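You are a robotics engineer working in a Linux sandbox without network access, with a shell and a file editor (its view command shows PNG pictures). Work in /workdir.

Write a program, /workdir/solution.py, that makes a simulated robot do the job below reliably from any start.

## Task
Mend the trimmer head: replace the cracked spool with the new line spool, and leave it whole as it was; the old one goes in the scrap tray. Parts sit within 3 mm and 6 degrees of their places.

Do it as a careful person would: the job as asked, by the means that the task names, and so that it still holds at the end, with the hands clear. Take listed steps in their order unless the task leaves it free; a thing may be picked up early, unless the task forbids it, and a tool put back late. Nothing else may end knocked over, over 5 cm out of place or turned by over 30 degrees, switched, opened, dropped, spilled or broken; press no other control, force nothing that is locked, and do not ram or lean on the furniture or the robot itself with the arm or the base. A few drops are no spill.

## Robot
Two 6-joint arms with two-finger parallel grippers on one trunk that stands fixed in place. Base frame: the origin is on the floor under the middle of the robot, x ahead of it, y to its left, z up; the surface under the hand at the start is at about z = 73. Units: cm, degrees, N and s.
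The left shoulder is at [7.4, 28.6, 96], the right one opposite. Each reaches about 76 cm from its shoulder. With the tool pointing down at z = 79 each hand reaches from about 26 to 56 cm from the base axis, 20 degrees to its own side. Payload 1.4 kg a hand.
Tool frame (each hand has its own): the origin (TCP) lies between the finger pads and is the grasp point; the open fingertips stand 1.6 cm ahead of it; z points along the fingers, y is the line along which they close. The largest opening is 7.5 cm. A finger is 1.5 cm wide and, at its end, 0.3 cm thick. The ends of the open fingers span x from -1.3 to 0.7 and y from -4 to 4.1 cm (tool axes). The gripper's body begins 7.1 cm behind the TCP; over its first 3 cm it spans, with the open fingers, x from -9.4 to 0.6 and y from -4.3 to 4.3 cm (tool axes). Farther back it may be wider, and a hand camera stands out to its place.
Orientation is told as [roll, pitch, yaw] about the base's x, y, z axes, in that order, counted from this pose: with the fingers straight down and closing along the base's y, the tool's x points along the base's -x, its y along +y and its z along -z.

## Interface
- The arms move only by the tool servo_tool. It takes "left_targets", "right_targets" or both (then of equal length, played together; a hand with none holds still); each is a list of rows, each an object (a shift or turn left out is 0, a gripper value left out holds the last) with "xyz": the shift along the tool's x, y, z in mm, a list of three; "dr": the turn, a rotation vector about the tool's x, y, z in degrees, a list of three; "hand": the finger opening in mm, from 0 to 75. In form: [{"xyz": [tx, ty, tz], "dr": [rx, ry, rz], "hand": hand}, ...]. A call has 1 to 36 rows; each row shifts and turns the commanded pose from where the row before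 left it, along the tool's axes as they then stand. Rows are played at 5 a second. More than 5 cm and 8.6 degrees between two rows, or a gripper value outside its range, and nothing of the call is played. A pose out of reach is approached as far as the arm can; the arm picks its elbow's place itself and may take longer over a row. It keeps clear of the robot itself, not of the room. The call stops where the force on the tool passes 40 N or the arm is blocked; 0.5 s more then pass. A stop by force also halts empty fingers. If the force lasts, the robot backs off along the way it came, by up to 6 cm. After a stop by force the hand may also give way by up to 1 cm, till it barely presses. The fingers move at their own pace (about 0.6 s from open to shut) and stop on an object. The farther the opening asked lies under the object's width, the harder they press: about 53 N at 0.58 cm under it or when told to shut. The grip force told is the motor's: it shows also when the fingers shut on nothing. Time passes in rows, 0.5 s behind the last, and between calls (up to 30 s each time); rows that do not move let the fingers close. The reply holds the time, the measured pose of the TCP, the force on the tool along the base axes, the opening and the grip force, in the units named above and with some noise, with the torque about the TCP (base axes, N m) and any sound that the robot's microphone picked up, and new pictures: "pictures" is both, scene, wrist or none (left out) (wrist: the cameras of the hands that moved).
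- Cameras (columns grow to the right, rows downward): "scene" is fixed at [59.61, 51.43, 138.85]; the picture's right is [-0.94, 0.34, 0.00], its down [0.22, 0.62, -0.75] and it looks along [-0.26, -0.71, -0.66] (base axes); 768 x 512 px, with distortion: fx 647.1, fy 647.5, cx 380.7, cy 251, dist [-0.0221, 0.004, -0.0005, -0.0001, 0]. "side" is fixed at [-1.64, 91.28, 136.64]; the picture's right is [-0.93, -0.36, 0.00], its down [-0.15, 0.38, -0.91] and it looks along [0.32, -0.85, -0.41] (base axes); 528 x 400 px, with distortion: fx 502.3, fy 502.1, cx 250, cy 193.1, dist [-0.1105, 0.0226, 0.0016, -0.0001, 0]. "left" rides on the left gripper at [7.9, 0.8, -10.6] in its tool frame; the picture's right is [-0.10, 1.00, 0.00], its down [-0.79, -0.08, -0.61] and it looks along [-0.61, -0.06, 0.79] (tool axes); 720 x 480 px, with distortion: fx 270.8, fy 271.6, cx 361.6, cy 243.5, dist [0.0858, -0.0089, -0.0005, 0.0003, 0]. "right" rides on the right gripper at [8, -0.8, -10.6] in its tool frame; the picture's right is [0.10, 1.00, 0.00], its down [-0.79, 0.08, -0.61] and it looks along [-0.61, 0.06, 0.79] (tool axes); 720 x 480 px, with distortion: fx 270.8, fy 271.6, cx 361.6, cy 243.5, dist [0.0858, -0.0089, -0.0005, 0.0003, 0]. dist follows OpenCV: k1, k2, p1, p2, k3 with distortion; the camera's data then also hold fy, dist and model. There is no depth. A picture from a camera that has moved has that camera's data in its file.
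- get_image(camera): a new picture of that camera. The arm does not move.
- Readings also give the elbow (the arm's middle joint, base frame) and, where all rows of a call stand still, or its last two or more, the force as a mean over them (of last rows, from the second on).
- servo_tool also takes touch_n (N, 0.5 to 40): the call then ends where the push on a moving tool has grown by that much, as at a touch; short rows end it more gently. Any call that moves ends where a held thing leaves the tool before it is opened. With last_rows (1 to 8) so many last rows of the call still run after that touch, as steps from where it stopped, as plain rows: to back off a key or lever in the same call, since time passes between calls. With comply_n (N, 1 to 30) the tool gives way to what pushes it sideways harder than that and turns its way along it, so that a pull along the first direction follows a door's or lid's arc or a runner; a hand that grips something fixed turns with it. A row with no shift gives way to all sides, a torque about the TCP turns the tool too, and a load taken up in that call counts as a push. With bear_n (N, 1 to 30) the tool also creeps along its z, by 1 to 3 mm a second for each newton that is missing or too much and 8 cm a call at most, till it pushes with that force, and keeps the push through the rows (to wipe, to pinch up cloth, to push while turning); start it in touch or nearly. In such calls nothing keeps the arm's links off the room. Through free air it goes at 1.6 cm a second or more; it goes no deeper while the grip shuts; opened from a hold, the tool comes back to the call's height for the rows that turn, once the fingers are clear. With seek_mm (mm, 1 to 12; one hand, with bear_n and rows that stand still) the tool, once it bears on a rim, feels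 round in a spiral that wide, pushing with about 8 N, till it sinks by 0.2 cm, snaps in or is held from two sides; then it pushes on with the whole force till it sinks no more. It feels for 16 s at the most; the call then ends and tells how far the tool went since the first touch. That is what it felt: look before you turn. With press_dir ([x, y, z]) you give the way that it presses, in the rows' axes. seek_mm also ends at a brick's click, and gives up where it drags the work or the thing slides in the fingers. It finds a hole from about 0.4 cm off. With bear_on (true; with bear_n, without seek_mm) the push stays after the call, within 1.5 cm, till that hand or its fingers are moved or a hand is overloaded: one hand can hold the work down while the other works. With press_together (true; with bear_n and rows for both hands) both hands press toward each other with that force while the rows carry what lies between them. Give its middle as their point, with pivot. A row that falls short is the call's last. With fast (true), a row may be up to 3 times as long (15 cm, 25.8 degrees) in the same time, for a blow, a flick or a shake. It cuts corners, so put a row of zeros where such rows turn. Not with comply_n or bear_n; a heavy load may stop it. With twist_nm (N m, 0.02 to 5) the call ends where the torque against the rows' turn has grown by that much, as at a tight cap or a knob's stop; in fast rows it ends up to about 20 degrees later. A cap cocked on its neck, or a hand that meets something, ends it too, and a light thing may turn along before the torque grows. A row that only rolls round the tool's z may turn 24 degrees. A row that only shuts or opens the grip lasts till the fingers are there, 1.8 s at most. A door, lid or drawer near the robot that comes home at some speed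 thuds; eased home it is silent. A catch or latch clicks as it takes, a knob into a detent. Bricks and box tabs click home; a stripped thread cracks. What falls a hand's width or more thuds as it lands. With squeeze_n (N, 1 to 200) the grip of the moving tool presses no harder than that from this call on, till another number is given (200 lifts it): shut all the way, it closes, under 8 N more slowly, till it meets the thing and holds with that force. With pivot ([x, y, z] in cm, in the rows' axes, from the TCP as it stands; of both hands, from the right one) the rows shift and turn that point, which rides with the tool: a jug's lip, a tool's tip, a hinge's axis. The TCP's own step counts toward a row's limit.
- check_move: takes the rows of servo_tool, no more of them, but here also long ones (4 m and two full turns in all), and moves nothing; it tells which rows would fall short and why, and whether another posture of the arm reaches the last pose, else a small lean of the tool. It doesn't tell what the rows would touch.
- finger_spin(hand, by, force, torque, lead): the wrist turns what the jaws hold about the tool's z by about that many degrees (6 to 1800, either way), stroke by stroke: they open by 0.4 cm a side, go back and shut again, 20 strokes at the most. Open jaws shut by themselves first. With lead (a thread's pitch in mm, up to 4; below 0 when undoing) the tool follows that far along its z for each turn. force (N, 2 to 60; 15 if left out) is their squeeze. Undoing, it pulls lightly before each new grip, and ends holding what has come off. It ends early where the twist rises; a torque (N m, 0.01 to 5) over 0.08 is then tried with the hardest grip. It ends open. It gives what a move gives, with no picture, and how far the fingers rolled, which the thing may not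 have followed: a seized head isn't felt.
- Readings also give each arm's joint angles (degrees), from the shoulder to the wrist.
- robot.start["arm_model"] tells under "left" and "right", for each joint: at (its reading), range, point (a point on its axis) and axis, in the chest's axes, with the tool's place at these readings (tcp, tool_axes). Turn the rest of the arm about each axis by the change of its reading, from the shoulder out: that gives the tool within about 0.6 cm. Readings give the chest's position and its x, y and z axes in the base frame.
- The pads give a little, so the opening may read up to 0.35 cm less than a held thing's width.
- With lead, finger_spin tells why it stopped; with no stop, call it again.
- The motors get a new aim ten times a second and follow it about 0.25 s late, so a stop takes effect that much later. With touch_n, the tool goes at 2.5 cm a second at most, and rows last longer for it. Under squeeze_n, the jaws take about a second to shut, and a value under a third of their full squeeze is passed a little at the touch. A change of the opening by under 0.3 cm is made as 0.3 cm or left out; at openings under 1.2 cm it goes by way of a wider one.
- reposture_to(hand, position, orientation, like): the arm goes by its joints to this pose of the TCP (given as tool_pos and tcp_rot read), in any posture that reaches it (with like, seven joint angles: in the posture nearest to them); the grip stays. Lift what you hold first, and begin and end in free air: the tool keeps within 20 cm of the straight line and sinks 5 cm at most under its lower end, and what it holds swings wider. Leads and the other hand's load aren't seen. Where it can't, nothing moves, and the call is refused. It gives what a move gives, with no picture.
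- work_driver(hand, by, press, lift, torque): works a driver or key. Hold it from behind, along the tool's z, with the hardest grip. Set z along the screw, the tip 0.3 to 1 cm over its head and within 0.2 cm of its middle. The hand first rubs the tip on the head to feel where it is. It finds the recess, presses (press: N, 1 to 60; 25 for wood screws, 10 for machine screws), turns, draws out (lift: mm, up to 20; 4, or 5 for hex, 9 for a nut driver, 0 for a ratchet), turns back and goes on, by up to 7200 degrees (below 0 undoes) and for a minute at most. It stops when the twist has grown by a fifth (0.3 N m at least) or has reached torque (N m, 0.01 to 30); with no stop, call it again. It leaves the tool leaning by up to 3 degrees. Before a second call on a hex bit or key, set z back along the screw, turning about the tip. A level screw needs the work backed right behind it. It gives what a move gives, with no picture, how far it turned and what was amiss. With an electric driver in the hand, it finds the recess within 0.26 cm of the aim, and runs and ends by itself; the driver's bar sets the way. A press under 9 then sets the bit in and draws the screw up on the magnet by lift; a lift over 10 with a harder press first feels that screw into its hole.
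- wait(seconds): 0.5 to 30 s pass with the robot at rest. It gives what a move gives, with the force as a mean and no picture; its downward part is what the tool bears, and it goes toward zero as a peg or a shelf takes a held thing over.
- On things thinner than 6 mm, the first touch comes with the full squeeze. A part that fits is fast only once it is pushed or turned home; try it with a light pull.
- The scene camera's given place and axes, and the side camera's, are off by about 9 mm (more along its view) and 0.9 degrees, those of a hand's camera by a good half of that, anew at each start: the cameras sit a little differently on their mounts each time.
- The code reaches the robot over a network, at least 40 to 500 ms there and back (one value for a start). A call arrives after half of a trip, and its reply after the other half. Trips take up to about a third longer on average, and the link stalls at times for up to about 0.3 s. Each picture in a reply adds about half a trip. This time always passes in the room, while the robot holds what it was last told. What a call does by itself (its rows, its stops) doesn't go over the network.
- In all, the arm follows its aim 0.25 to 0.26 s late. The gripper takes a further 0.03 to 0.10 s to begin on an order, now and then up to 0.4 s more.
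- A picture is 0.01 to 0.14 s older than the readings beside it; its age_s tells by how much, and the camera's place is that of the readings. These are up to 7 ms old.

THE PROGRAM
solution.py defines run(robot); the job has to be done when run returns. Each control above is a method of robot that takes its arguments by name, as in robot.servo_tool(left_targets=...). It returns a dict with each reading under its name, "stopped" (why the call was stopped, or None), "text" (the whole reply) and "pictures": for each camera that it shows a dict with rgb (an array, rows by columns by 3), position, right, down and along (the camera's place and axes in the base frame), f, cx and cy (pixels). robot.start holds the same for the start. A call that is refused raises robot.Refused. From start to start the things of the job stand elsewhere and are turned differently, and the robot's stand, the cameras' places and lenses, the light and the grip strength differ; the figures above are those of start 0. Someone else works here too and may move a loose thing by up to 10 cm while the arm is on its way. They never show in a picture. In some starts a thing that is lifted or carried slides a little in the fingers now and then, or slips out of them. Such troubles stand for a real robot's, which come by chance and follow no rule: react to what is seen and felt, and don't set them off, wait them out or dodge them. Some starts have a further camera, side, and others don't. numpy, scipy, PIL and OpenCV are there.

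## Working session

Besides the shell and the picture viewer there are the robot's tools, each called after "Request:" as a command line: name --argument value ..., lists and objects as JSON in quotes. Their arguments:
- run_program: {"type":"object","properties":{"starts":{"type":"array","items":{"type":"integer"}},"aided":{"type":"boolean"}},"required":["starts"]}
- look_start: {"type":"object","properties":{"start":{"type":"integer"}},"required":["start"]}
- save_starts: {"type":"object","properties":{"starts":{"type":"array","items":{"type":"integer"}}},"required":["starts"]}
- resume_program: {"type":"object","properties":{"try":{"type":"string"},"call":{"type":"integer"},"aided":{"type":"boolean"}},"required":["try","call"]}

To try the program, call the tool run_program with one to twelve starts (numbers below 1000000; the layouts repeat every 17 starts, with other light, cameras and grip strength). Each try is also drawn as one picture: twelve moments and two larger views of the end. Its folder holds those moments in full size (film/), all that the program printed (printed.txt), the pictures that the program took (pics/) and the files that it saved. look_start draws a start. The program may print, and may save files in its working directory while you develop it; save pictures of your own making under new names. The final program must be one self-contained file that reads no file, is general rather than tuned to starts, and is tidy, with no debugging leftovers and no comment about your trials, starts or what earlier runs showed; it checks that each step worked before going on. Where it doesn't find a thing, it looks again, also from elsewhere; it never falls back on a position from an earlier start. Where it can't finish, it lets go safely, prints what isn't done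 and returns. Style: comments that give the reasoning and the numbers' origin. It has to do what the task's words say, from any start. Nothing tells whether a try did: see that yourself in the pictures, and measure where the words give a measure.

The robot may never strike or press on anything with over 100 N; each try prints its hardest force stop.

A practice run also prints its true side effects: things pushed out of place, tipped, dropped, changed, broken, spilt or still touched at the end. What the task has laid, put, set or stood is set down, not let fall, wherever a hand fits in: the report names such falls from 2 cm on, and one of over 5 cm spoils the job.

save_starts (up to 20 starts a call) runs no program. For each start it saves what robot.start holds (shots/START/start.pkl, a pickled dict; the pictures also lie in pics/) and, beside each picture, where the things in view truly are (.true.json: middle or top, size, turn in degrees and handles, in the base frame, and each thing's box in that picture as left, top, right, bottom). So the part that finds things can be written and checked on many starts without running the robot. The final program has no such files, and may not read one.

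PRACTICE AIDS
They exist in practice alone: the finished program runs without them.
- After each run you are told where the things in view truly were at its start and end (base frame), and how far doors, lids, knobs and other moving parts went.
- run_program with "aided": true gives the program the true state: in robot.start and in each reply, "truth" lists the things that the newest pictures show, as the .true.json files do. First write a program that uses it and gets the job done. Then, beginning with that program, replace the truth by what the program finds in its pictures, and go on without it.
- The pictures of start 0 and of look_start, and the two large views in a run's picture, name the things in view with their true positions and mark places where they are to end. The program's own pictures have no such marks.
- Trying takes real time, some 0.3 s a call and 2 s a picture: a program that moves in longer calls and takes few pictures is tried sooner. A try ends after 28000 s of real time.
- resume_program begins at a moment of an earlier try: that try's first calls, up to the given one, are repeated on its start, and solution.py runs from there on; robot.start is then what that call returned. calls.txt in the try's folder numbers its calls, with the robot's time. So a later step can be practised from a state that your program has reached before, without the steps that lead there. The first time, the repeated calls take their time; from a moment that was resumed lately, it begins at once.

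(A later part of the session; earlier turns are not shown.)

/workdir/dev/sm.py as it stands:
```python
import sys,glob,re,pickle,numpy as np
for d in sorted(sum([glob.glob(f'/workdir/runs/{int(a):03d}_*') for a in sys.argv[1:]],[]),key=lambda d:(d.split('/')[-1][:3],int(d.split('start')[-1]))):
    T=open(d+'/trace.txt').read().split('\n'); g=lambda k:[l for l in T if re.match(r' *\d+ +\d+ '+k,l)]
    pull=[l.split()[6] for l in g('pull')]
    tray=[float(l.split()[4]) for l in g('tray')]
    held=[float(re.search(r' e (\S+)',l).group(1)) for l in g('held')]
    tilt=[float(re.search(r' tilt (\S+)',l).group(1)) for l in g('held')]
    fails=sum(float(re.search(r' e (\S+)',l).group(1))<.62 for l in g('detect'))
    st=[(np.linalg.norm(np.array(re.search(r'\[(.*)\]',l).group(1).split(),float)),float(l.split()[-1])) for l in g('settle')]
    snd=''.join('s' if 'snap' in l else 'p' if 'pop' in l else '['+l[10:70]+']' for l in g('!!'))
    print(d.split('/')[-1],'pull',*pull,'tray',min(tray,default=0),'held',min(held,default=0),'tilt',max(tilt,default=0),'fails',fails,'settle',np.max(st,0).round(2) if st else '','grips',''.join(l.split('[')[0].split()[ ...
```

Request:
run_program --starts '[100,101,102,103,104,105,106,107,108,109,110,111]'

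```text
start 100: the program ran to its end; ended at 332 s after 191 calls; force stops 0; side effects: none; picture: runs/020_start100/film.png
truly, at the start (base frame, cm): trimmer head middle [45.8, 0.3, 77.4], turned -107.0 degrees; new line spool middle [57.9, -24.2, 76.2], turned -37.0 degrees; bump knob middle [45.8, 0.3, 81.8], turned -107.0 degrees; head cover middle [45.8, 0.3, 81.0], turned -107.0 degrees; scrap tray top [57.5, 25.4, 74.6], turned 92.0 degrees; trimmer head board middle [50.7, 3.2, 73.6], turned -88.0 degrees; scrap tray middle [57.5, 25.4, 75.6], turned -88.0 degrees
truly, at the end (base frame, cm): trimmer head middle [45.8, 0.3, 77.4], turned -107.0 degrees; new line spool middle [45.8, 0.2, 79.6], turned -16.0 degrees; bump knob middle [45.8, 0.2, 81.8], turned -104.0 degrees; head cover middle [45.8, 0.3, 81.0], turned -107.0 degrees; cracked spool middle [57.5, 25.8, 76.6], turned -87.0 degrees; scrap tray top [57.5, 25.4, 74.6], turned 92.0 degrees
119 Setback: the knob slipped from the fingers.
191 The head is mended and the old spool is in the tray.

start 101: the program ran to its end; ended at 259 s after 178 calls; force stops 0; side effects: none; picture: runs/020_start101/film.png
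truly, at the start (base frame, cm): trimmer head middle [30.8, -6.0, 77.4], turned -83.0 degrees; new line spool middle [30.3, -22.3, 76.2], turned -163.0 degrees; bump knob middle [30.8, -6.0, 81.8], turned -83.0 degrees; head cover middle [30.8, -6.0, 81.0], turned -83.0 degrees; scrap tray top [45.7, 15.9, 74.6], turned 90.0 degrees; trimmer head board middle [38.1, -6.1, 73.6], turned -90.0 degrees; scrap tray middle [45.7, 15.9, 75.6], turned -90.0 degrees; trimmer head leaflet middle [68.3, 0.3, 86.3], turned -90.0 degrees
truly, at the end (base frame, cm): trimmer head middle [30.8, -6.0, 77.4], turned -83.0 degrees; new line spool middle [30.8, -6.0, 79.6], turned -153.0 degrees; bump knob middle [30.8, -6.0, 81.8], turned -84.0 degrees; head cover middle [30.8, -6.0, 81.0], turned -84.0 degrees; cracked spool middle [45.1, 15.7, 76.6], turned -64.0 degrees; scrap tray top [45.7, 15.9, 74.6], turned 90.0 degrees; scrap tray middle [45.7, 15.9, 75.6], turned -90.0 degrees
178 The head is mended and the old spool is in the tray.

start 102: the program ran to its end; ended at 378 s after 206 calls; force stops 0; side effects: none; picture: runs/020_start102/film.png
truly, at the start (base frame, cm): trimmer head middle [47.6, -9.0, 77.4], turned -103.0 degrees; new line spool middle [33.1, -26.4, 76.2], turned -163.0 degrees; bump knob middle [47.6, -9.0, 81.8], turned -103.0 degrees; head cover middle [47.6, -9.0, 81.0], turned -103.0 degrees; scrap tray top [48.5, 8.5, 74.6], turned 91.0 degrees; trimmer head board middle [41.5, -13.7, 73.6], turned -89.0 degrees; scrap tray middle [48.5, 8.5, 75.6], turned -89.0 degrees; trimmer head leaflet middle [70.0, -5.1, 86.3], turned -92.0 degrees
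truly, at the end (base frame, cm): trimmer head middle [47.6, -9.0, 77.4], turned -103.0 degrees; new line spool middle [47.6, -9.0, 79.6], turned -152.0 degrees; bump knob middle [47.6, -9.0, 81.8], turned -103.0 degrees; head cover middle [47.6, -9.0, 81.0], turned -103.0 degrees; cracked spool middle [48.6, 8.5, 76.6], turned -74.0 degrees; scrap tray top [48.5, 8.5, 74.6], turned 91.0 degrees; trimmer head board middle [41.5, -13.7, 73.6], turned -89.0 degrees
206 The head is mended and the old spool is in the tray.

start 103: the program ran to its end; ended at 242 s after 171 calls; force stops 0; side effects: none; picture: runs/020_start103/film.png
truly, at the start (base frame, cm): trimmer head middle [44.9, 8.3, 77.4], turned -49.0 degrees; new line spool middle [42.5, -7.9, 76.2], turned 105.0 degrees; bump knob middle [44.9, 8.3, 81.8], turned -49.0 degrees; head cover middle [44.9, 8.3, 81.0], turned -49.0 degrees; scrap tray top [52.9, 26.9, 74.6], turned 88.0 degrees; trimmer head board middle [44.8, 5.1, 73.6], turned -92.0 degrees; scrap tray middle [52.9, 26.9, 75.6], turned -92.0 degrees
truly, at the end (base frame, cm): trimmer head middle [44.9, 8.3, 77.4], turned -49.0 degrees; new line spool middle [45.0, 8.3, 79.6], turned 115.0 degrees; bump knob middle [45.0, 8.3, 81.8], turned -49.0 degrees; head cover middle [44.9, 8.3, 81.0], turned -48.0 degrees; cracked spool middle [52.9, 27.2, 76.6], turned -41.0 degrees; scrap tray top [52.9, 26.9, 74.6], turned 88.0 degrees; scrap tray middle [52.9, 26.9, 75.6], turned -92.0 degrees
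171 The head is mended and the old spool is in the tray.

start 104: the program ran to its end; ended at 276 s after 175 calls; force stops 0; side effects: none; picture: runs/020_start104/film.png
truly, at the start (base frame, cm): trimmer head middle [36.8, -5.1, 77.4], turned -87.0 degrees; new line spool middle [36.4, -28.3, 76.2], turned 142.0 degrees; bump knob middle [36.8, -5.1, 81.8], turned -87.0 degrees; head cover middle [36.8, -5.1, 81.0], turned -87.0 degrees; scrap tray top [47.0, 14.4, 74.6], turned 90.0 degrees; trimmer head board middle [39.5, -7.6, 73.6], turned -90.0 degrees; scrap tray middle [47.0, 14.4, 75.6], turned -90.0 degrees
truly, at the end (base frame, cm): trimmer head middle [36.8, -5.1, 77.4], turned -87.0 degrees; new line spool middle [36.8, -5.0, 79.6], turned 162.0 degrees; bump knob middle [36.8, -5.1, 81.8], turned -86.0 degrees; head cover middle [36.8, -5.1, 81.0], turned -87.0 degrees; cracked spool middle [47.4, 15.5, 76.6], turned -67.0 degrees; scrap tray top [47.0, 14.4, 74.6], turned 90.0 degrees
175 The head is mended and the old spool is in the tray.

start 105: the program ran to its end; ended at 317 s after 203 calls; force stops 0; side effects: none; picture: runs/020_start105/film.png
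truly, at the start (base frame, cm): trimmer head middle [47.0, -13.2, 77.4], turned -93.0 degrees; new line spool middle [42.9, -33.8, 76.2], turned 79.0 degrees; bump knob middle [47.0, -13.2, 81.8], turned -93.0 degrees; head cover middle [47.0, -13.2, 81.0], turned -93.0 degrees; scrap tray top [53.8, 15.3, 74.6], turned 92.0 degrees; trimmer head board middle [46.9, -6.9, 73.6], turned -88.0 degrees; scrap tray middle [53.8, 15.3, 75.6], turned -88.0 degrees
truly, at the end (base frame, cm): trimmer head middle [47.0, -13.2, 77.4], turned -93.0 degrees; new line spool middle [47.1, -13.2, 79.6], turned 69.0 degrees; bump knob middle [47.0, -13.2, 81.8], turned -93.0 degrees; head cover middle [47.0, -13.2, 81.0], turned -95.0 degrees; cracked spool middle [53.1, 15.2, 76.6], turned -103.0 degrees; scrap tray top [53.8, 15.3, 74.6], turned 92.0 degrees
157 Setback: the cover was not where it had been.
203 The head is mended and the old spool is in the tray.

start 106: the program ran to its end; ended at 277 s after 178 calls; force stops 0; side effects: none; picture: runs/020_start106/film.png
truly, at the start (base frame, cm): trimmer head middle [35.9, -2.2, 77.4], turned -109.0 degrees; new line spool middle [35.0, -21.1, 76.2], turned -143.0 degrees; bump knob middle [35.9, -2.2, 81.8], turned -109.0 degrees; head cover middle [35.9, -2.2, 81.0], turned -109.0 degrees; scrap tray top [49.3, 16.7, 74.6], turned 88.0 degrees; trimmer head board middle [41.0, -5.0, 73.6], turned -92.0 degrees; scrap tray middle [49.3, 16.7, 75.6], turned -92.0 degrees; trimmer head leaflet middle [71.5, -1.8, 86.3], turned -89.0 degrees
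truly, at the end (base frame, cm): trimmer head middle [35.9, -2.2, 77.4], turned -109.0 degrees; new line spool middle [35.8, -2.1, 79.6], turned -124.0 degrees; bump knob middle [35.8, -2.1, 81.8], turned -109.0 degrees; head cover middle [35.9, -2.2, 81.0], turned -109.0 degrees; cracked spool middle [49.1, 17.0, 76.6], turned -89.0 degrees; scrap tray top [49.3, 16.7, 74.6], turned 88.0 degrees
178 The head is mended and the old spool is in the tray.

start 107: the program ran to its end; ended at 295 s after 179 calls; force stops 0; side effects: none; picture: runs/020_start107/film.png
truly, at the start (base frame, cm): trimmer head middle [44.9, 0.2, 77.4], turned -113.0 degrees; new line spool middle [42.9, -24.6, 76.2], turned -166.0 degrees; bump knob middle [44.9, 0.2, 81.8], turned -113.0 degrees; head cover middle [44.9, 0.2, 81.0], turned -113.0 degrees; scrap tray top [57.9, 21.6, 74.6], turned 89.0 degrees; trimmer head board middle [49.9, -0.2, 73.6], turned -91.0 degrees; scrap tray middle [57.9, 21.6, 75.6], turned -91.0 degrees
truly, at the end (base frame, cm): trimmer head middle [44.9, 0.2, 77.4], turned -113.0 degrees; new line spool middle [44.9, 0.3, 79.6], turned -147.0 degrees; bump knob middle [44.9, 0.2, 81.8], turned -112.0 degrees; head cover middle [44.9, 0.2, 81.0], turned -112.0 degrees; cracked spool middle [56.9, 21.6, 76.6], turned -93.0 degrees; scrap tray top [57.9, 21.6, 74.6], turned 89.0 degrees
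179 The head is mended and the old spool is in the tray.

start 108: the program ran to its end; ended at 281 s after 185 calls; force stops 0; side effects: none; picture: runs/020_start108/film.png
truly, at the start (base frame, cm): trimmer head middle [36.3, -6.5, 77.4], turned -91.0 degrees; new line spool middle [49.7, -23.8, 76.2], turned -162.0 degrees; bump knob middle [36.3, -6.5, 81.8], turned -91.0 degrees; head cover middle [36.3, -6.5, 81.0], turned -91.0 degrees; scrap tray top [46.2, 20.7, 74.6], turned 92.0 degrees; trimmer head board middle [39.5, -1.5, 73.6], turned -88.0 degrees; scrap tray middle [46.2, 20.7, 75.6], turned -88.0 degrees; trimmer head leaflet middle [71.8, 2.3, 86.3], turned -87.0 degrees
truly, at the end (base frame, cm): trimmer head middle [36.3, -6.5, 77.4], turned -91.0 degrees; new line spool middle [36.3, -6.5, 79.6], turned -152.0 degrees; bump knob middle [36.3, -6.5, 81.8], turned -92.0 degrees; head cover middle [36.3, -6.5, 81.0], turned -91.0 degrees; cracked spool middle [46.1, 20.8, 76.6], turned -59.0 degrees; scrap tray top [46.2, 20.7, 74.6], turned 92.0 degrees; scrap tray middle [46.2, 20.7, 75.6], turned -88.0 degrees
86 Setback: the new spool was not where it had been.
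185 The head is mended and the old spool is in the tray.

start 109: the program ran to its end; ended at 341 s after 195 calls; force stops 0; side effects: none; picture: runs/020_start109/film.png
truly, at the start (base frame, cm): trimmer head middle [31.7, 6.4, 77.4], turned -102.0 degrees; new line spool middle [43.5, -19.7, 76.2], turned -106.0 degrees; bump knob middle [31.7, 6.4, 81.8], turned -102.0 degrees; head cover middle [31.7, 6.4, 81.0], turned -102.0 degrees; scrap tray top [44.1, 25.9, 74.6], turned 87.0 degrees; scrap tray middle [44.1, 25.9, 75.6], turned -93.0 degrees; trimmer head board middle [35.4, 4.3, 73.6], turned -93.0 degrees; trimmer head leaflet middle [66.3, -1.7, 86.3], turned -88.0 degrees
truly, at the end (base frame, cm): trimmer head middle [31.7, 6.4, 77.4], turned -102.0 degrees; new line spool middle [31.8, 6.3, 79.6], turned -84.0 degrees; bump knob middle [31.8, 6.4, 81.8], turned -103.0 degrees; head cover middle [31.7, 6.4, 81.0], turned -103.0 degrees; cracked spool middle [45.1, 27.1, 76.6], turned -72.0 degrees; scrap tray top [44.1, 25.9, 74.6], turned 87.0 degrees; scrap tray middle [44.1, 25.9, 75.6], turned -93.0 degrees
94 Setback: the new spool slipped from the fingers.
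195 The head is mended and the old spool is in the tray.

start 110: the program ran to its end; ended at 321 s after 185 calls; force stops 0; side effects: none; picture: runs/020_start110/film.png
truly, at the start (base frame, cm): trimmer head middle [39.2, 2.1, 77.4], turned -68.0 degrees; new line spool middle [34.2, -23.8, 76.2], turned 89.0 degrees; bump knob middle [39.2, 2.1, 81.8], turned -68.0 degrees; head cover middle [39.2, 2.1, 81.0], turned -68.0 degrees; scrap tray top [40.3, 24.4, 74.6], turned 89.0 degrees; trimmer head board middle [32.5, 2.5, 73.6], turned -91.0 degrees; scrap tray middle [40.3, 24.4, 75.6], turned -91.0 degrees; trimmer head leaflet middle [62.6, -1.3, 86.3], turned -88.0 degrees
truly, at the end (base frame, cm): trimmer head middle [39.2, 2.1, 77.4], turned -68.0 degrees; new line spool middle [39.2, 2.1, 79.6], turned 110.0 degrees; bump knob middle [39.2, 2.0, 81.8], turned -71.0 degrees; head cover middle [39.2, 2.1, 81.0], turned -68.0 degrees; cracked spool middle [40.1, 24.5, 76.6], turned -37.0 degrees; scrap tray top [40.3, 24.4, 74.6], turned 89.0 degrees; scrap tray middle [40.3, 24.4, 75.6], turned -91.0 degrees
112 Setback: the knob was not where it had been.
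185 The head is mended and the old spool is in the tray.

start 111: the program ran to its end; ended at 278 s after 187 calls; force stops 0; side effects: none; picture: runs/020_start111/film.png
truly, at the start (base frame, cm): trimmer head middle [31.1, -6.8, 77.4], turned -102.0 degrees; new line spool middle [44.6, -25.4, 76.2], turned 129.0 degrees; bump knob middle [31.1, -6.8, 81.8], turned -102.0 degrees; head cover middle [31.1, -6.8, 81.0], turned -102.0 degrees; scrap tray top [44.6, 15.6, 74.6], turned 89.0 degrees; trimmer head board middle [36.8, -6.3, 73.6], turned -91.0 degrees; scrap tray middle [44.6, 15.6, 75.6], turned -91.0 degrees; trimmer head leaflet middle [67.3, -0.5, 86.3], turned -89.0 degrees
truly, at the end (base frame, cm): trimmer head middle [31.2, -6.8, 77.4], turned -102.0 degrees; new line spool middle [31.2, -6.8, 79.6], turned 159.0 degrees; bump knob middle [31.2, -6.8, 81.8], turned -101.0 degrees; head cover middle [31.2, -6.8, 81.0], turned -101.0 degrees; cracked spool middle [44.2, 15.7, 76.6], turned -82.0 degrees; scrap tray top [44.6, 15.6, 74.6], turned 89.0 degrees; scrap tray middle [44.6, 15.6, 75.6], turned -91.0 degrees
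18 Setback: the cover slipped from the fingers.
187 The head is mended and the old spool is in the tray.
```

```bash
cd /workdir/dev; python sm.py 20 | cut -c1-260; for s in 100 109 111; do echo == $s; grep -n -B5 -A8 "slipped" ../runs/020_start$s/trace.txt | cut -c1-190; done; cat ../runs/020_start100/printed.txt
```

```text
020_start100 pull 12.0 tray 0.77 held 0.19 tilt 4.41 fails 26 settle [0.12 1.07] grips rrlrrrrr aligns 6 p[!! None stopped in row 4 (right hand): the held thing left t]s Setback: the knob slipped from the fingers.|The head is mended and the old spool is in the
020_start101 pull 10.4 tray 0.65 held 0.64 tilt 15.12 fails 32 settle [0.16 0.87] grips rrlrrrr aligns 6 ps The head is mended and the old spool is in the tray.
020_start102 pull 11.4 tray 0.64 held 0.6 tilt 9.82 fails 40 settle [0.18 0.45] grips rrrlrrrr aligns 9 ps The head is mended and the old spool is in the tray.
020_start103 pull 8.6 tray 0.72 held 0.59 tilt 5.18 fails 8 settle [0.11 0.69] grips lllllll aligns 6 ps The head is mended and the old spool is in the tray.
020_start104 pull 10.4 tray 0.72 held 0.65 tilt 14.77 fails 22 settle [0.09 0.51] grips rrlrrrr aligns 6 ps The head is mended and the old spool is in the tray.
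020_start105 pull 7.7 tray 0.59 held 0.27 tilt 15.44 fails 67 settle [0.1  0.86] grips rrrlrrrrr aligns 6 ps Setback: the cover was not where it had been.|The head is mended and the old spool is in the tray.
020_start106 pull 12.4 tray 0.66 held 0.63 tilt 14.78 fails 23 settle [0.19 1.38] grips rrlrrrr aligns 7 ps The head is mended and the old spool is in the tray.
020_start107 pull 8.0 tray 0.33 held 0.27 tilt 6.09 fails 34 settle [0.09 0.93] grips rrlrrrr aligns 7 ps The head is mended and the old spool is in the tray.
020_start108 pull 9.2 tray 0.74 held 0.61 tilt 5.59 fails 27 settle [0.15 0.59] grips rrlrrrrr aligns 6 ps Setback: the new spool was not where it had been.|The head is mended and the old spool is in the tray.
020_start109 pull 15.0 tray 0.64 held 0.68 tilt 14.51 fails 51 settle [0.1  0.73] grips lllrrlll aligns 6 p[!! None stopped in row 7 (right hand): the held thing left t]s Setback: the new spool slipped from the fingers.|The head is mended and the old spool is 
020_start110 pull 11.0 tray 0.42 held 0.64 tilt 10.37 fails 50 settle [0.19 1.09] grips lllrllll aligns 6 ps Setback: the knob was not where it had been.|The head is mended and the old spool is in the tray.
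020_start111 pull 10.5 tray 0.61 held 0.68 tilt 14.62 fails 29 settle [0.14 0.81] grips rrrlrrrr aligns 6 p[!! None stopped in row 2 (right hand): the held thing left t]s Setback: the cover slipped from the fingers.|The head is mended and the old spool is in t
== 100
96-110   197 detect #181 right knob 1 [ 42.84 -28.05  73.92] tilt 0.4 e 1.0 c 1.0 v 1.0 
97-113   201 detect #185 right knob 1 [ 42.91 -27.99  73.93] tilt 0.37 e 0.98 c 1.0 v 1.0 
98-115   205 near [0.18 0.04 1.12] F [-0.4 -0.8  1.4]
99-117   209 closed knob [ 42.91 -28.06  76.41] 4.68 F [-0.6  0.1  1.8]
100-119   213 !! None stopped in row 4 (right hand): the held thing left the tool; the commanded pose is now the [] [42.94, -27.98, 84.14]
101:119   213 ## Setback: the knob slipped from the fingers.
102-121   215 detect #194 right knob 1 [ 43.02 -28.29  74.01] tilt 0.29 e 1.0 c 1.0 v 1.0 
103-121   215 grip knob right [  0. -15.  20.] 4.92
104-123   217 detect #197 right knob 1 [ 42.98 -28.4   73.96] tilt 0.21 e 1.0 c 1.0 v 1.0 
105-126   221 detect #201 right knob 1 [ 42.95 -28.3   73.92] tilt 0.18 e 0.98 c 1.0 v 1.0 
106-128   225 near [0.01 0.05 1.12] F [0.1 0.3 0.7]
107-130   229 closed knob [ 42.81 -28.36  76.36] 4.68 F [-0.4  0.1  2.1]
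108-133   233 held #209 right knob 1 [ 43.07 -28.18  81.56] tilt 0.25 e 1.0 c  v  
109-133   233 place 3.26 housing [45.95  0.04 80.12] 0
== 109
70- 87   151 near [ 0.06 -0.01  1.15] F [-1.5  0.5  1.6]
71- 89   156 closed new spool [ 43.36 -19.6   78.11] 3.1 F [-0.4 -0.2  4.5]
72- 92   160 held #144 right new spool 1 [ 43.34 -19.55  81.43] tilt 0.09 e 1.0 c  v  
73- 92   160 place 0.86 housing [32.11  6.54 77.57] 30
74- 94   165 !! None stopped in row 7 (right hand): the held thing left the tool; the commanded pose is now the [] [36.61, -6.17, 89.18]
75: 94   165 ## Setback: the new spool slipped from the fingers.
76- 96   166 detect #150 right new spool 1 [36.78 -7.37 74.81] tilt 3.09 e 0.03 c 0.57 v 0.97 
77- 96   166 detect #151 right new spool 1 [31.71  5.64 76.25] tilt 3.9 e 0.56 c 0.0 v 0.47 
78- 96   166 detect #152 right new spool 1 [38.75 -8.77 73.98] tilt 0.56 e 1.0 c 0.93 v 1.0 
79- 96   166 grip new spool right [  0. -10.  40.] 1.47
80- 99   170 detect #156 right new spool 1 [38.65 -8.83 74.01] tilt 0.54 e 1.0 c 0.93 v 1.0 
81-102   175 detect #160 right new spool 1 [38.65 -8.76 74.01] tilt 0.45 e 0.97 c 0.92 v 1.0 
82-104   178 near [ 0.16 -0.02  1.  ] F [ 0.7 -0.2  1.6]
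83-106   182 closed new spool [38.61 -8.95 78.2 ] 3.07 F [ 0.2 -0.5  3.6]
== 111
7- 12    15 detect #14 right housing 4 [30.89 -5.76 74.21] tilt 0.12 e 0.93 c 0.93 v 0.99 
8- 14    18 near [0.11 0.11 1.03] F [-0.4 -0.5  0.8]
9- 16    22 closed cover [30.85 -5.87 82.66] 5.7 F [-2.7 -2.1  1.3]
10- 17    24 !! pop  [] [30.95, -5.82, 85.38]
11- 18    26 !! None stopped in row 2 (right hand): the held thing left the tool; the commanded pose is now the [] [30.93, -5.8, 88.11]
12: 18    26 ## Setback: the cover slipped from the fingers.
13- 20    27 detect #23 right cover 1 [31.01 -5.78 74.21] tilt 0.0 e 0.0 c 0.0 v 0.0 
14- 20    27 detect #24 right cover 1 [30.9  -5.79 79.72] tilt 0.47 e 0.94 c 0.85 v 0.9 
15- 20    27 detect #25 right housing 3 [30.86 -5.79 74.33] tilt 0.31 e 0.92 c 0.99 v 0.49 
16- 20    27 detect #26 right cover 1 [30.93 -5.82 79.72] tilt 0.7 e 0.97 c 0.86 v 0.89 
17- 20    27 settle off [ 0.02  0.03 -0.01] tilt 0.7
18- 20    27 grip cover right [ 0.  0. 30.] 1.85
19- 22    29 detect #29 right housing 4 [30.99 -5.92 74.4 ] tilt 0.15 e 0.95 c 0.92 v 1.0 
20- 25    32 detect #33 right housing 4 [30.9  -5.84 74.29] tilt 0.03 e 0.94 c 0.93 v 1.0 
119 Setback: the knob slipped from the fingers.
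191 The head is mended and the old spool is in the tray.
```

View /workdir/runs/020_start109/film.png

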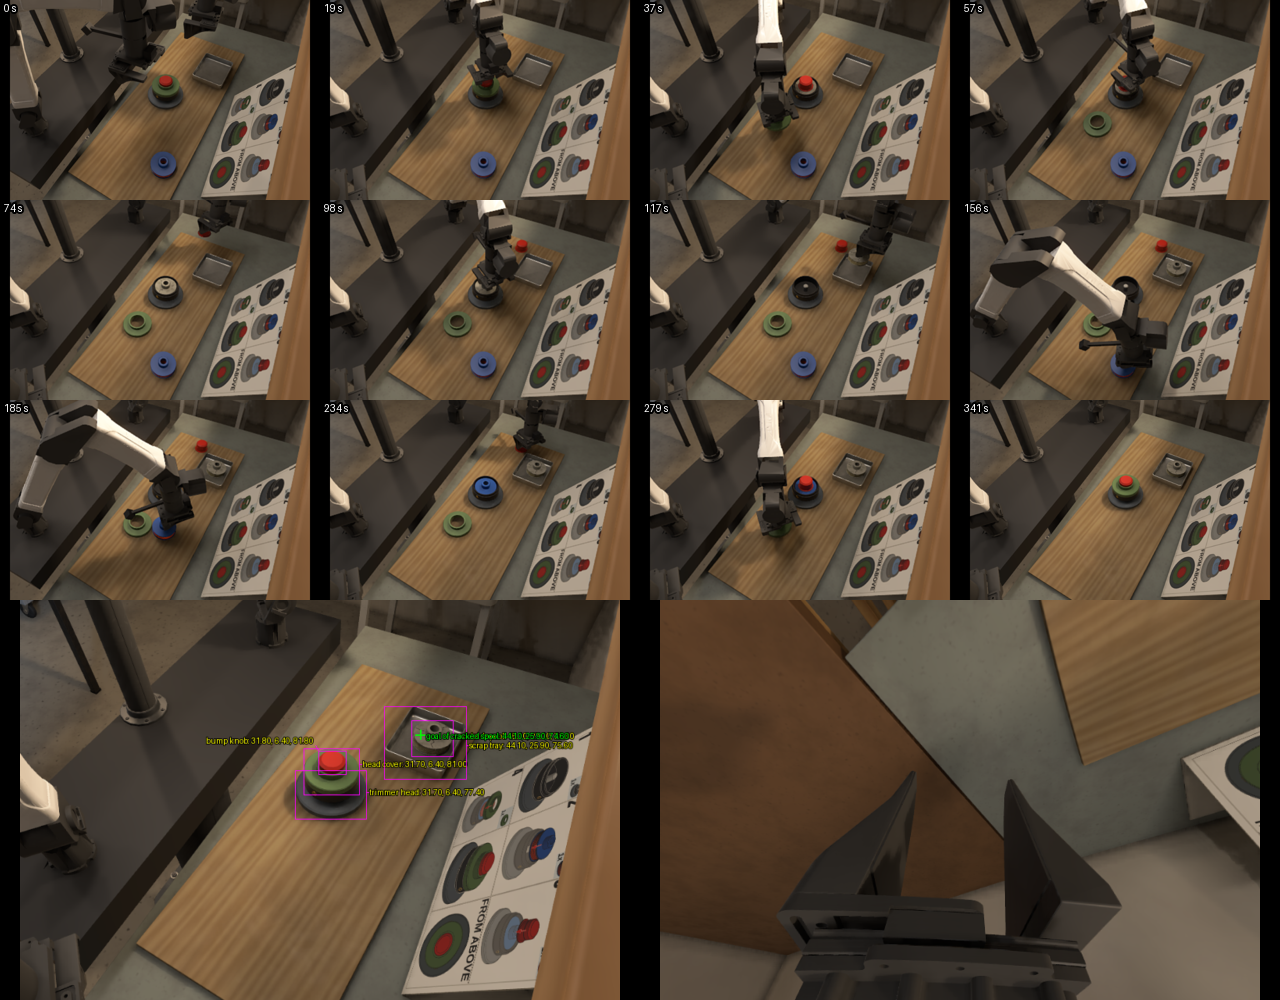

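Request:
run_program --starts '[112,113,114,115,116,117,118,119,120,121,122,123]'

```text
start 112: the program ran to its end; ended at 318 s after 180 calls; force stops 0; side effects: none; picture: runs/021_start112/film.png
truly, at the start (base frame, cm): trimmer head middle [36.1, 2.9, 77.4], turned -115.0 degrees; new line spool middle [38.5, -23.6, 76.2], turned -153.0 degrees; bump knob middle [36.1, 2.9, 81.8], turned -115.0 degrees; head cover middle [36.1, 2.9, 81.0], turned -115.0 degrees; scrap tray top [47.8, 23.6, 74.6], turned 90.0 degrees; trimmer head board middle [40.3, 1.6, 73.6], turned -90.0 degrees; scrap tray middle [47.8, 23.6, 75.6], turned -90.0 degrees; trimmer head leaflet middle [71.9, -2.7, 86.3], turned -87.0 degrees
truly, at the end (base frame, cm): trimmer head middle [36.1, 2.9, 77.4], turned -115.0 degrees; new line spool middle [36.0, 2.9, 79.6], turned -163.0 degrees; bump knob middle [36.0, 2.9, 81.8], turned -115.0 degrees; head cover middle [36.1, 2.9, 81.0], turned -116.0 degrees; cracked spool middle [47.5, 24.0, 76.6], turned -55.0 degrees; scrap tray top [47.8, 23.6, 74.6], turned 90.0 degrees; scrap tray middle [47.8, 23.6, 75.6], turned -90.0 degrees
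180 The head is mended and the old spool is in the tray.

start 113: the program ran to its end; ended at 289 s after 216 calls; force stops 0; side effects: none; picture: runs/021_start113/film.png
truly, at the start (base frame, cm): trimmer head middle [23.7, 21.3, 77.4], turned -34.0 degrees; new line spool middle [38.0, 15.3, 76.2], turned -60.0 degrees; bump knob middle [23.8, 21.3, 81.8], turned -35.0 degrees; head cover middle [23.7, 21.3, 81.0], turned -34.0 degrees; scrap tray top [12.5, 49.0, 74.6], turned 134.0 degrees; trimmer head board middle [22.2, 28.1, 73.6], turned -46.0 degrees; trimmer head leaflet middle [39.0, 54.0, 86.3], turned -48.0 degrees; scrap tray middle [12.5, 49.0, 75.6], turned -46.0 degrees
truly, at the end (base frame, cm): trimmer head middle [23.7, 21.3, 77.4], turned -34.0 degrees; new line spool middle [38.0, 15.3, 76.2], turned -60.0 degrees; bump knob middle [37.1, 28.3, 76.0], turned -35.0 degrees; head cover middle [41.0, 2.9, 75.5], turned -33.0 degrees; cracked spool middle [27.1, 36.0, 76.2], turned -5.0 degrees; scrap tray top [12.5, 49.0, 74.6], turned 134.0 degrees; trimmer head leaflet middle [39.0, 54.0, 86.3], turned -48.0 degrees; scrap tray middle [12.5, 49.0, 75.6], turned -46.0 degrees; trimmer head board middle [22.2, 28.1, 73.6], turned -46.0 degrees
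 hand.
77 Looking for the tray from elsewhere.
80 Setback: the tray was not beside the hand.
82 Looking for the tray from elsewhere.
85 Setback: the tray was not beside the hand.
87 Looking for the tray from elsewhere.
90 Setback: the tray was not beside the hand.
92 Looking for the tray from elsewhere.
95 Setback: the tray was not beside the hand.
97 Looking for the tray from elsewhere.
100 Setback: the tray was not beside the hand.
102 Looking for the tray from elsewhere.
105 Setback: the tray was not beside the hand.
107 Looking for the tray from elsewhere.
110 Setback: the tray was not beside the hand.
112 Looking for the tray from elsewhere.
115 Setback: the tray was not beside the hand.
117 Looking for the tray from elsewhere.
120 Setback: the tray was not beside the hand.
122 Looking for the tray from elsewhere.
125 Setback: the tray was not beside the hand.
127 Looking for the tray from elsewhere.
130 Setback: the tray was not beside the hand.
132 Looking for the tray from elsewhere.
135 Setback: the tray was not beside the hand.
137 Looking for the tray from elsewhere.
140 Setback: the tray was not beside the hand.
142 Looking for the tray from elsewhere.
145 Setback: the tray was not beside the hand.
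147 Looking for the tray from elsewhere.
150 Setback: the tray was not beside the hand.
152 Looking for the tray from elsewhere.
155 Setback: the tray was not beside the hand.
157 Looking for the tray from elsewhere.
160 Setback: the tray was not beside the hand.
162 Looking for the tray from elsewhere.
165 Setback: the tray was not beside the hand.
167 Looking for the tray from elsewhere.
170 Setback: the tray was not beside the hand.
172 Looking for the tray from elsewhere.
175 Setback: the tray was not beside the hand.
177 Looking for the tray from elsewhere.
180 Setback: the tray was not beside the hand.
182 Looking for the tray from elsewhere.
185 Setback: the tray was not beside the hand.
187 Looking for the tray from elsewhere.
190 Setback: the tray was not beside the hand.
192 Looking for the tray from elsewhere.
195 Setback: the tray was not beside the hand.
197 Looking for the tray from elsewhere.
200 Setback: the tray was not beside the hand.
202 Looking for the tray from elsewhere.
205 Setback: the tray was not beside the hand.
205 Giving up, as the setbacks do not end.
216 Not done: the cracked spool is not in the scrap tray; the new spool is not fitted; the knob is not fitted; the cover is not fitted; the cover is not known to be fast.

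start 114: the program ran to its end; ended at 39 s after 24 calls; force stops 0; side effects: none; picture: runs/021_start114/film.png
truly, at the start (base frame, cm): trimmer head middle [29.5, -6.5, 77.4], turned -117.0 degrees; new line spool middle [26.3, -31.5, 76.2], turned -179.0 degrees; bump knob middle [29.5, -6.5, 81.8], turned -117.0 degrees; head cover middle [29.5, -6.5, 81.0], turned -117.0 degrees; scrap tray top [43.2, 16.0, 74.6], turned 88.0 degrees; trimmer head board middle [34.9, -5.7, 73.6], turned -92.0 degrees; scrap tray middle [43.2, 16.0, 75.6], turned -92.0 degrees; trimmer head leaflet middle [64.1, 0.4, 86.3], turned -91.0 degrees
truly, at the end (base frame, cm): trimmer head middle [29.5, -6.5, 77.4], turned -117.0 degrees; new line spool middle [26.3, -31.5, 76.2], turned -179.0 degrees; bump knob middle [29.5, -6.5, 81.8], turned -117.0 degrees; head cover middle [29.5, -6.5, 81.1], turned -117.0 degrees; scrap tray top [43.2, 16.0, 74.6], turned 88.0 degrees; scrap tray middle [43.2, 16.0, 75.6], turned -92.0 degrees
19 Giving up, as there is no place in reach for the cover.
24 Not done: the cracked spool is not in the scrap tray; the new spool is not fitted; the knob is not fitted; the cover is not fitted; the cover is not known to be fast.

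start 115: the program ran to its end; ended at 302 s after 191 calls; force stops 0; side effects: none; picture: runs/021_start115/film.png
truly, at the start (base frame, cm): trimmer head middle [41.2, -4.7, 77.4], turned -111.0 degrees; new line spool middle [47.2, -25.5, 76.2], turned 30.0 degrees; bump knob middle [41.2, -4.7, 81.8], turned -111.0 degrees; head cover middle [41.2, -4.7, 81.0], turned -111.0 degrees; scrap tray top [53.8, 21.5, 74.6], turned 91.0 degrees; trimmer head board middle [46.5, -0.6, 73.6], turned -89.0 degrees; scrap tray middle [53.8, 21.5, 75.6], turned -89.0 degrees
truly, at the end (base frame, cm): trimmer head middle [41.2, -4.7, 77.4], turned -111.0 degrees; new line spool middle [41.2, -4.7, 79.6], turned 51.0 degrees; bump knob middle [41.3, -4.6, 81.8], turned -118.0 degrees; head cover middle [41.2, -4.7, 81.0], turned -112.0 degrees; cracked spool middle [53.3, 21.2, 76.6], turned -91.0 degrees; scrap tray top [53.8, 21.5, 74.6], turned 91.0 degrees
113 Setback: the knob was not where it had been.
191 The head is mended and the old spool is in the tray.

start 116: the program ran to its end; ended at 268 s after 176 calls; force stops 0; side effects: none; picture: runs/021_start116/film.png
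truly, at the start (base frame, cm): trimmer head middle [34.3, -7.4, 77.4], turned -71.0 degrees; new line spool middle [35.2, -29.9, 76.2], turned 24.0 degrees; bump knob middle [34.3, -7.4, 81.8], turned -71.0 degrees; head cover middle [34.3, -7.4, 81.0], turned -71.0 degrees; scrap tray top [37.1, 17.0, 74.6], turned 91.0 degrees; trimmer head board middle [30.1, -5.1, 73.6], turned -89.0 degrees; scrap tray middle [37.1, 17.0, 75.6], turned -89.0 degrees; trimmer head leaflet middle [62.3, -14.4, 86.3], turned -93.0 degrees
truly, at the end (base frame, cm): trimmer head middle [34.3, -7.3, 77.4], turned -71.0 degrees; new line spool middle [34.3, -7.3, 79.6], turned 53.0 degrees; bump knob middle [34.3, -7.3, 81.8], turned -71.0 degrees; head cover middle [34.3, -7.3, 81.0], turned -70.0 degrees; cracked spool middle [36.7, 17.2, 76.6], turned -81.0 degrees; scrap tray top [37.1, 17.1, 74.6], turned 91.0 degrees; scrap tray middle [37.1, 17.1, 75.6], turned -89.0 degrees
176 The head is mended and the old spool is in the tray.

start 117: the program ran to its end; ended at 288 s after 181 calls; force stops 0; side effects: none; picture: runs/021_start117/film.png
truly, at the start (base frame, cm): trimmer head middle [45.8, 0.3, 77.4], turned -107.0 degrees; new line spool middle [57.9, -24.2, 76.2], turned -37.0 degrees; bump knob middle [45.8, 0.3, 81.8], turned -107.0 degrees; head cover middle [45.8, 0.3, 81.0], turned -107.0 degrees; scrap tray top [57.5, 25.4, 74.6], turned 92.0 degrees; trimmer head board middle [50.7, 3.2, 73.6], turned -88.0 degrees; scrap tray middle [57.5, 25.4, 75.6], turned -88.0 degrees
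truly, at the end (base frame, cm): trimmer head middle [45.8, 0.3, 77.4], turned -107.0 degrees; new line spool middle [45.8, 0.4, 79.6], turned -16.0 degrees; bump knob middle [45.8, 0.3, 81.8], turned -108.0 degrees; head cover middle [45.8, 0.3, 81.0], turned -106.0 degrees; cracked spool middle [57.2, 25.1, 76.6], turned -87.0 degrees; scrap tray top [57.5, 25.4, 74.6], turned 92.0 degrees
181 The head is mended and the old spool is in the tray.

start 118: the program ran to its end; ended at 278 s after 176 calls; force stops 0; side effects: none; picture: runs/021_start118/film.png
truly, at the start (base frame, cm): trimmer head middle [30.8, -6.0, 77.4], turned -83.0 degrees; new line spool middle [30.3, -22.3, 76.2], turned -163.0 degrees; bump knob middle [30.8, -6.0, 81.8], turned -83.0 degrees; head cover middle [30.8, -6.0, 81.0], turned -83.0 degrees; scrap tray top [45.7, 15.9, 74.6], turned 90.0 degrees; trimmer head board middle [38.1, -6.1, 73.6], turned -90.0 degrees; scrap tray middle [45.7, 15.9, 75.6], turned -90.0 degrees; trimmer head leaflet middle [68.3, 0.3, 86.3], turned -90.0 degrees
truly, at the end (base frame, cm): trimmer head middle [30.8, -6.0, 77.4], turned -83.0 degrees; new line spool middle [30.8, -6.0, 79.6], turned -143.0 degrees; bump knob middle [30.8, -6.0, 81.8], turned -83.0 degrees; head cover middle [30.8, -6.0, 81.0], turned -84.0 degrees; cracked spool middle [45.2, 15.4, 76.6], turned -63.0 degrees; scrap tray top [45.7, 15.9, 74.6], turned 90.0 degrees; scrap tray middle [45.7, 15.9, 75.6], turned -90.0 degrees
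176 The head is mended and the old spool is in the tray.

start 119: the program ran to its end; ended at 378 s after 208 calls; force stops 0; side effects: none; picture: runs/021_start119/film.png
truly, at the start (base frame, cm): trimmer head middle [47.6, -8.9, 77.4], turned -103.0 degrees; new line spool middle [33.1, -26.4, 76.2], turned -163.0 degrees; bump knob middle [47.6, -8.9, 81.8], turned -103.0 degrees; head cover middle [47.6, -8.9, 81.0], turned -103.0 degrees; scrap tray top [48.5, 8.5, 74.6], turned 91.0 degrees; scrap tray middle [48.5, 8.5, 75.6], turned -89.0 degrees; trimmer head board middle [41.5, -13.6, 73.6], turned -89.0 degrees; trimmer head leaflet middle [70.0, -5.0, 86.3], turned -92.0 degrees
truly, at the end (base frame, cm): trimmer head middle [47.6, -8.9, 77.4], turned -103.0 degrees; new line spool middle [47.6, -9.0, 79.6], turned -153.0 degrees; bump knob middle [47.6, -9.0, 81.8], turned -103.0 degrees; head cover middle [47.6, -8.9, 81.0], turned -103.0 degrees; cracked spool middle [47.9, 10.3, 76.6], turned -23.0 degrees; scrap tray top [48.5, 8.5, 74.6], turned 91.0 degrees; trimmer head board middle [41.5, -13.6, 73.6], turned -89.0 degrees
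208 The head is mended and the old spool is in the tray.

start 120: the program ran to its end; ended at 249 s after 171 calls; force stops 0; side effects: none; picture: runs/021_start120/film.png
truly, at the start (base frame, cm): trimmer head middle [44.9, 8.3, 77.4], turned -49.0 degrees; new line spool middle [42.5, -7.9, 76.2], turned 105.0 degrees; bump knob middle [44.9, 8.3, 81.8], turned -49.0 degrees; head cover middle [44.9, 8.3, 81.0], turned -49.0 degrees; scrap tray top [52.9, 26.9, 74.6], turned 88.0 degrees; trimmer head board middle [44.8, 5.1, 73.6], turned -92.0 degrees; scrap tray middle [52.9, 26.9, 75.6], turned -92.0 degrees
truly, at the end (base frame, cm): trimmer head middle [44.9, 8.3, 77.4], turned -49.0 degrees; new line spool middle [45.0, 8.3, 79.6], turned 112.0 degrees; bump knob middle [45.0, 8.3, 81.8], turned -50.0 degrees; head cover middle [44.9, 8.3, 81.0], turned -49.0 degrees; cracked spool middle [52.7, 26.8, 76.6], turned -39.0 degrees; scrap tray top [52.9, 26.9, 74.6], turned 88.0 degrees; scrap tray middle [52.9, 26.9, 75.6], turned -92.0 degrees
171 The head is mended and the old spool is in the tray.

start 121: the program ran to its end; ended at 283 s after 176 calls; force stops 0; side effects: none; picture: runs/021_start121/film.png
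truly, at the start (base frame, cm): trimmer head middle [36.8, -5.1, 77.4], turned -87.0 degrees; new line spool middle [36.4, -28.2, 76.2], turned 142.0 degrees; bump knob middle [36.8, -5.1, 81.8], turned -87.0 degrees; head cover middle [36.8, -5.1, 81.0], turned -87.0 degrees; scrap tray top [47.0, 14.5, 74.6], turned 90.0 degrees; trimmer head board middle [39.5, -7.5, 73.6], turned -90.0 degrees; scrap tray middle [47.0, 14.5, 75.6], turned -90.0 degrees; trimmer head leaflet middle [70.6, -7.2, 86.3], turned -96.0 degrees
truly, at the end (base frame, cm): trimmer head middle [36.8, -5.0, 77.4], turned -87.0 degrees; new line spool middle [36.8, -5.0, 79.6], turned 162.0 degrees; bump knob middle [36.8, -5.1, 81.8], turned -87.0 degrees; head cover middle [36.8, -5.0, 81.0], turned -86.0 degrees; cracked spool middle [47.0, 14.6, 76.6], turned -77.0 degrees; scrap tray top [47.0, 14.5, 74.6], turned 90.0 degrees
176 The head is mended and the old spool is in the tray.

start 122: the program ran to its end; ended at 311 s after 206 calls; force stops 0; side effects: none; picture: runs/021_start122/film.png
truly, at the start (base frame, cm): trimmer head middle [47.0, -13.2, 77.4], turned -93.0 degrees; new line spool middle [42.9, -33.8, 76.2], turned 79.0 degrees; bump knob middle [47.0, -13.2, 81.8], turned -93.0 degrees; head cover middle [47.0, -13.2, 81.0], turned -93.0 degrees; scrap tray top [53.8, 15.3, 74.6], turned 92.0 degrees; trimmer head board middle [46.9, -6.9, 73.6], turned -88.0 degrees; scrap tray middle [53.8, 15.3, 75.6], turned -88.0 degrees
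truly, at the end (base frame, cm): trimmer head middle [47.0, -13.2, 77.4], turned -93.0 degrees; new line spool middle [47.1, -13.2, 79.6], turned 70.0 degrees; bump knob middle [47.0, -13.2, 81.8], turned -94.0 degrees; head cover middle [47.0, -13.2, 81.0], turned -92.0 degrees; cracked spool middle [52.8, 15.7, 76.6], turned -71.0 degrees; scrap tray top [53.8, 15.3, 74.6], turned 91.0 degrees
160 Setback: the cover was not where it had been.
206 The head is mended and the old spool is in the tray.

start 123: the program ran to its end; ended at 301 s after 174 calls; force stops 0; side effects: none; picture: runs/021_start123/film.png
truly, at the start (base frame, cm): trimmer head middle [35.9, -2.2, 77.4], turned -109.0 degrees; new line spool middle [35.0, -21.1, 76.2], turned -143.0 degrees; bump knob middle [35.9, -2.2, 81.8], turned -109.0 degrees; head cover middle [35.9, -2.2, 81.0], turned -109.0 degrees; scrap tray top [49.3, 16.7, 74.6], turned 88.0 degrees; trimmer head board middle [41.0, -5.0, 73.6], turned -92.0 degrees; scrap tray middle [49.3, 16.7, 75.6], turned -92.0 degrees; trimmer head leaflet middle [71.5, -1.8, 86.3], turned -89.0 degrees
truly, at the end (base frame, cm): trimmer head middle [35.9, -2.2, 77.4], turned -109.0 degrees; new line spool middle [35.9, -2.1, 79.6], turned -124.0 degrees; bump knob middle [35.9, -2.1, 81.8], turned -109.0 degrees; head cover middle [35.9, -2.2, 81.0], turned -110.0 degrees; cracked spool middle [49.0, 16.9, 76.6], turned -89.0 degrees; scrap tray top [49.3, 16.7, 74.6], turned 88.0 degrees
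174 The head is mended and the old spool is in the tray.
```

```bash
cd /workdir/dev; python sm.py 21 | cut -c1-200; echo; grep -vE "held" ../runs/021_start113/trace.txt | cut -c1-150 | head -48; echo; cat ../runs/021_start114/trace.txt | cut -c1-150
```

```text
021_start112 pull 11.4 tray 0.49 held 0.69 tilt 15.26 fails 7 settle [0.18 0.94] grips lllrlll aligns 7 ps The head is mended and the old spool is in the tray.
021_start113 pull tray 0.18 held 0.74 tilt 32.76 fails 0 settle  grips lll aligns 0 p Looking for the tray from elsewhere.|Setback: the tray was not beside the hand.|Looking for the tray from elsewher
021_start114 pull tray 0.71 held 0.76 tilt 0.22 fails 0 settle  grips r aligns 0 p Giving up, as there is no place in reach for the cover.|Not done: the cracked spool is not in the scrap tray; the new
021_start115 pull 11.5 tray 0.67 held 0.11 tilt 9.44 fails 44 settle [0.11 0.88] grips rrlrrlrr aligns 6 ps Setback: the knob was not where it had been.|The head is mended and the old spool is in the 
021_start116 pull 13.3 tray 0.78 held 0.33 tilt 13.77 fails 23 settle [0.15 0.98] grips rrlrrrr aligns 6 ps The head is mended and the old spool is in the tray.
021_start117 pull 9.5 tray 0.4 held 0.29 tilt 4.83 fails 28 settle [0.11 0.86] grips rllrlrr aligns 6 ps The head is mended and the old spool is in the tray.
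021_start118 pull 10.1 tray 0.66 held 0.65 tilt 15.28 fails 40 settle [0.18 1.35] grips rrlrrrr aligns 6 ps The head is mended and the old spool is in the tray.
021_start119 pull 11.1 tray 0.67 held 0.63 tilt 9.3 fails 20 settle [0.16 0.7 ] grips rrrlrrrr aligns 9 ps The head is mended and the old spool is in the tray.
021_start120 pull 9.5 tray 0.64 held 0.64 tilt 5.37 fails 13 settle [0.08 0.5 ] grips lllllll aligns 6 ps The head is mended and the old spool is in the tray.
021_start121 pull 12.7 tray 0.68 held 0.64 tilt 15.12 fails 22 settle [0.13 0.54] grips rrlrrrr aligns 6 ps The head is mended and the old spool is in the tray.
021_start122 pull 9.2 tray 0.41 held 0.63 tilt 5.56 fails 27 settle [0.31 1.07] grips rrrlrrrrr aligns 6 ps Setback: the cover was not where it had been.|The head is mended and the old spool is in the
021_start123 pull 13.4 tray 0.76 held 0.55 tilt 14.59 fails 22 settle [0.12 0.77] grips rrlrrrr aligns 6 ps The head is mended and the old spool is in the tray.

  4     0 detect #1 left housing 4 [25.53 20.95 74.08] tilt 2.75 e 0.84 c 0.95 v 1.0 
  4     0 detect #2 left new spool 1 [39.2  15.74 73.69] tilt 0.23 e 0.98 c 0.89 v 0.98 
  7    10 detect #6 left housing 4 [23.73 20.19 74.39] tilt 1.05 e 0.93 c 0.96 v 0.81 
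  7    10 tray #7 0.28 [39.9 -9.7] -66 None
  7    10 tray #8 0.42 [24.15 21.35] -84 None
  7    10 tray #10 0.48 [21.9  -5.65] -46 None
  7    10 tray #12 1.0 [12.45 48.35] -46 None
  7    10 grip cover left [ -0. -10. -30.] 3.72
  9    16 detect #15 left housing 4 [23.59 20.6  74.25] tilt 0.11 e 0.97 c 0.95 v 0.76 
 12    19 detect #19 left housing 4 [23.59 20.63 74.28] tilt 0.24 e 0.9 c 0.97 v 0.74 
 14    22 near [0.02 0.05 0.97] F [-0.8 -0.6  0.4]
 16    25 !! pop  [] [23.55, 20.67, 82.82]
 16    25 closed cover [23.55 20.67 82.82] 5.69 F [-2.3 -0.8  0.4]
 19    29 place 2.92 board [41.    2.   74.28] 0
 24    40 down [-0.17  0.04  0.19] True F [-0.5  1.1 -0.1]
 28    45 detect #39 left cover 1 [40.96  2.03 74.34] tilt 1.09 e 0.92 c 0.99 v 1.0 
 28    45 grip knob left [  0.   0. -30.] 2.11
 31    49 detect #43 left housing 3 [23.23 20.84 74.07] tilt 1.45 e 0.83 c 0.94 v 0.93 
 34    52 detect #47 left housing 3 [23.55 20.71 74.07] tilt 0.08 e 0.78 c 0.91 v 0.97 
 36    55 near [-0.07  0.15  0.99] F [-0.6  0.4  0.4]
 38    60 closed knob [23.55 20.78 82.37] 4.72 F [ 1.2 -1.   0.6]
 41    62 place 2.1 board [37.   28.   74.07] 0
 46    73 down [ 0.1   0.03 -0.09] True F [-0.7  0.   1.9]
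 50    78 detect #67 left knob 1 [37.09 28.17 74.15] tilt 0.1 e 1.0 c 1.0 v 1.0 
 50    78 grip cracked spool left [  0.  15. -20.] 12.35
 54    83 detect #72 left housing 2 [23.32 20.81 73.87] tilt 0.66 e 0.8 c 1.0 v 1.0 
 57    86 detect #76 left housing 2 [23.34 20.75 73.84] tilt 0.29 e 0.79 c 0.99 v 0.95 
 59    89 near [-0.01 -0.09  1.02] F [ 0.2 -0.3  0.8]
 61    93 closed cracked spool [23.41 20.75 81.47] 3.09 F [0.  0.3 1.6]
 64    96 place 10.9 tray [11.77 49.78 74.6 ] 90
 67   102 tray #90 0.37 [31.35 45.65] -6 None
 67   102 ## Looking for the tray from elsewhere.
 69   104 tray #94 0.18 [38.55 14.6 ] -42 None
 70   104 tray #96 0.99 [12.45 48.35] -44 None
 70   104 ## Setback: the tray was not beside the hand.
 70   104 place 11.26 tray [11.72 49.75 74.6 ] 90
 72   108 tray #101 0.28 [31.35 46.1 ] -6 None
 72   108 ## Looking for the tray from elsewhere.
 74   110 tray #105 0.2 [38.55 14.6 ] -44 None
 75   110 tray #107 0.99 [12.45 48.35] -42 None
 75   110 ## Setback: the tray was not beside the hand.
 75   110 place 11.36 tray [11.67 49.73 74.6 ] 90
 77   114 tray #112 0.31 [31.35 46.1 ] -4 None
 77   114 ## Looking for the tray from elsewhere.
 79   116 tray #116 0.21 [38.55 14.6 ] -42 None
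 80   116 tray #118 0.99 [12.45 48.35] -44 None
 80   116 ## Setback: the tray was not beside the hand.
 80   116 place 11.27 tray [11.72 49.75 74.6 ] 90

  4     0 detect #1 left housing 4 [28.29 -4.01 73.41] tilt 5.08 e 0.87 c 0.86 v 1.0 
  4     0 detect #2 left new spool 1 [ 26.1  -30.29  73.77] tilt 0.75 e 1.0 c 0.94 v 1.0 
  7    10 detect #6 right housing 4 [29.49 -7.4  73.73] tilt 1.82 e 0.9 c 0.66 v 1.0 
  7    10 tray #7 0.71 [41.25 15.5 ] -88 None
  7    10 grip cover right [ 0.  0. 30.] 3.79
  9    13 detect #10 right housing 4 [29.64 -6.93 74.21] tilt 1.07 e 0.96 c 0.74 v 1.0 
 12    16 detect #14 right housing 4 [29.79 -6.92 74.21] tilt 0.19 e 0.91 c 0.61 v 1.0 
 14    19 near [ 0.02 -0.07  1.  ] F [-1.2  0.2  1.6]
 16    23 closed cover [29.78 -6.91 82.8 ] 5.68 F [ 0.  -0.4  2.5]
 17    25 !! pop  [] [29.79, -6.89, 85.52]
 19    26 held #22 right cover 1 [29.73 -6.96 84.73] tilt 0.22 e 0.76 c  v  
 19    26 place 1015.1 board [27.   26.   74.21] 20
 19    26 ## Giving up, as there is no place in reach for the cover.
 19    26 place 1015.1 board [27.   26.   74.21] 20
 24    39 ## Not done: the cracked spool is not in the scrap tray; the new spool is not fitted; the knob is not fitted; the cover is not fitted; the c
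```

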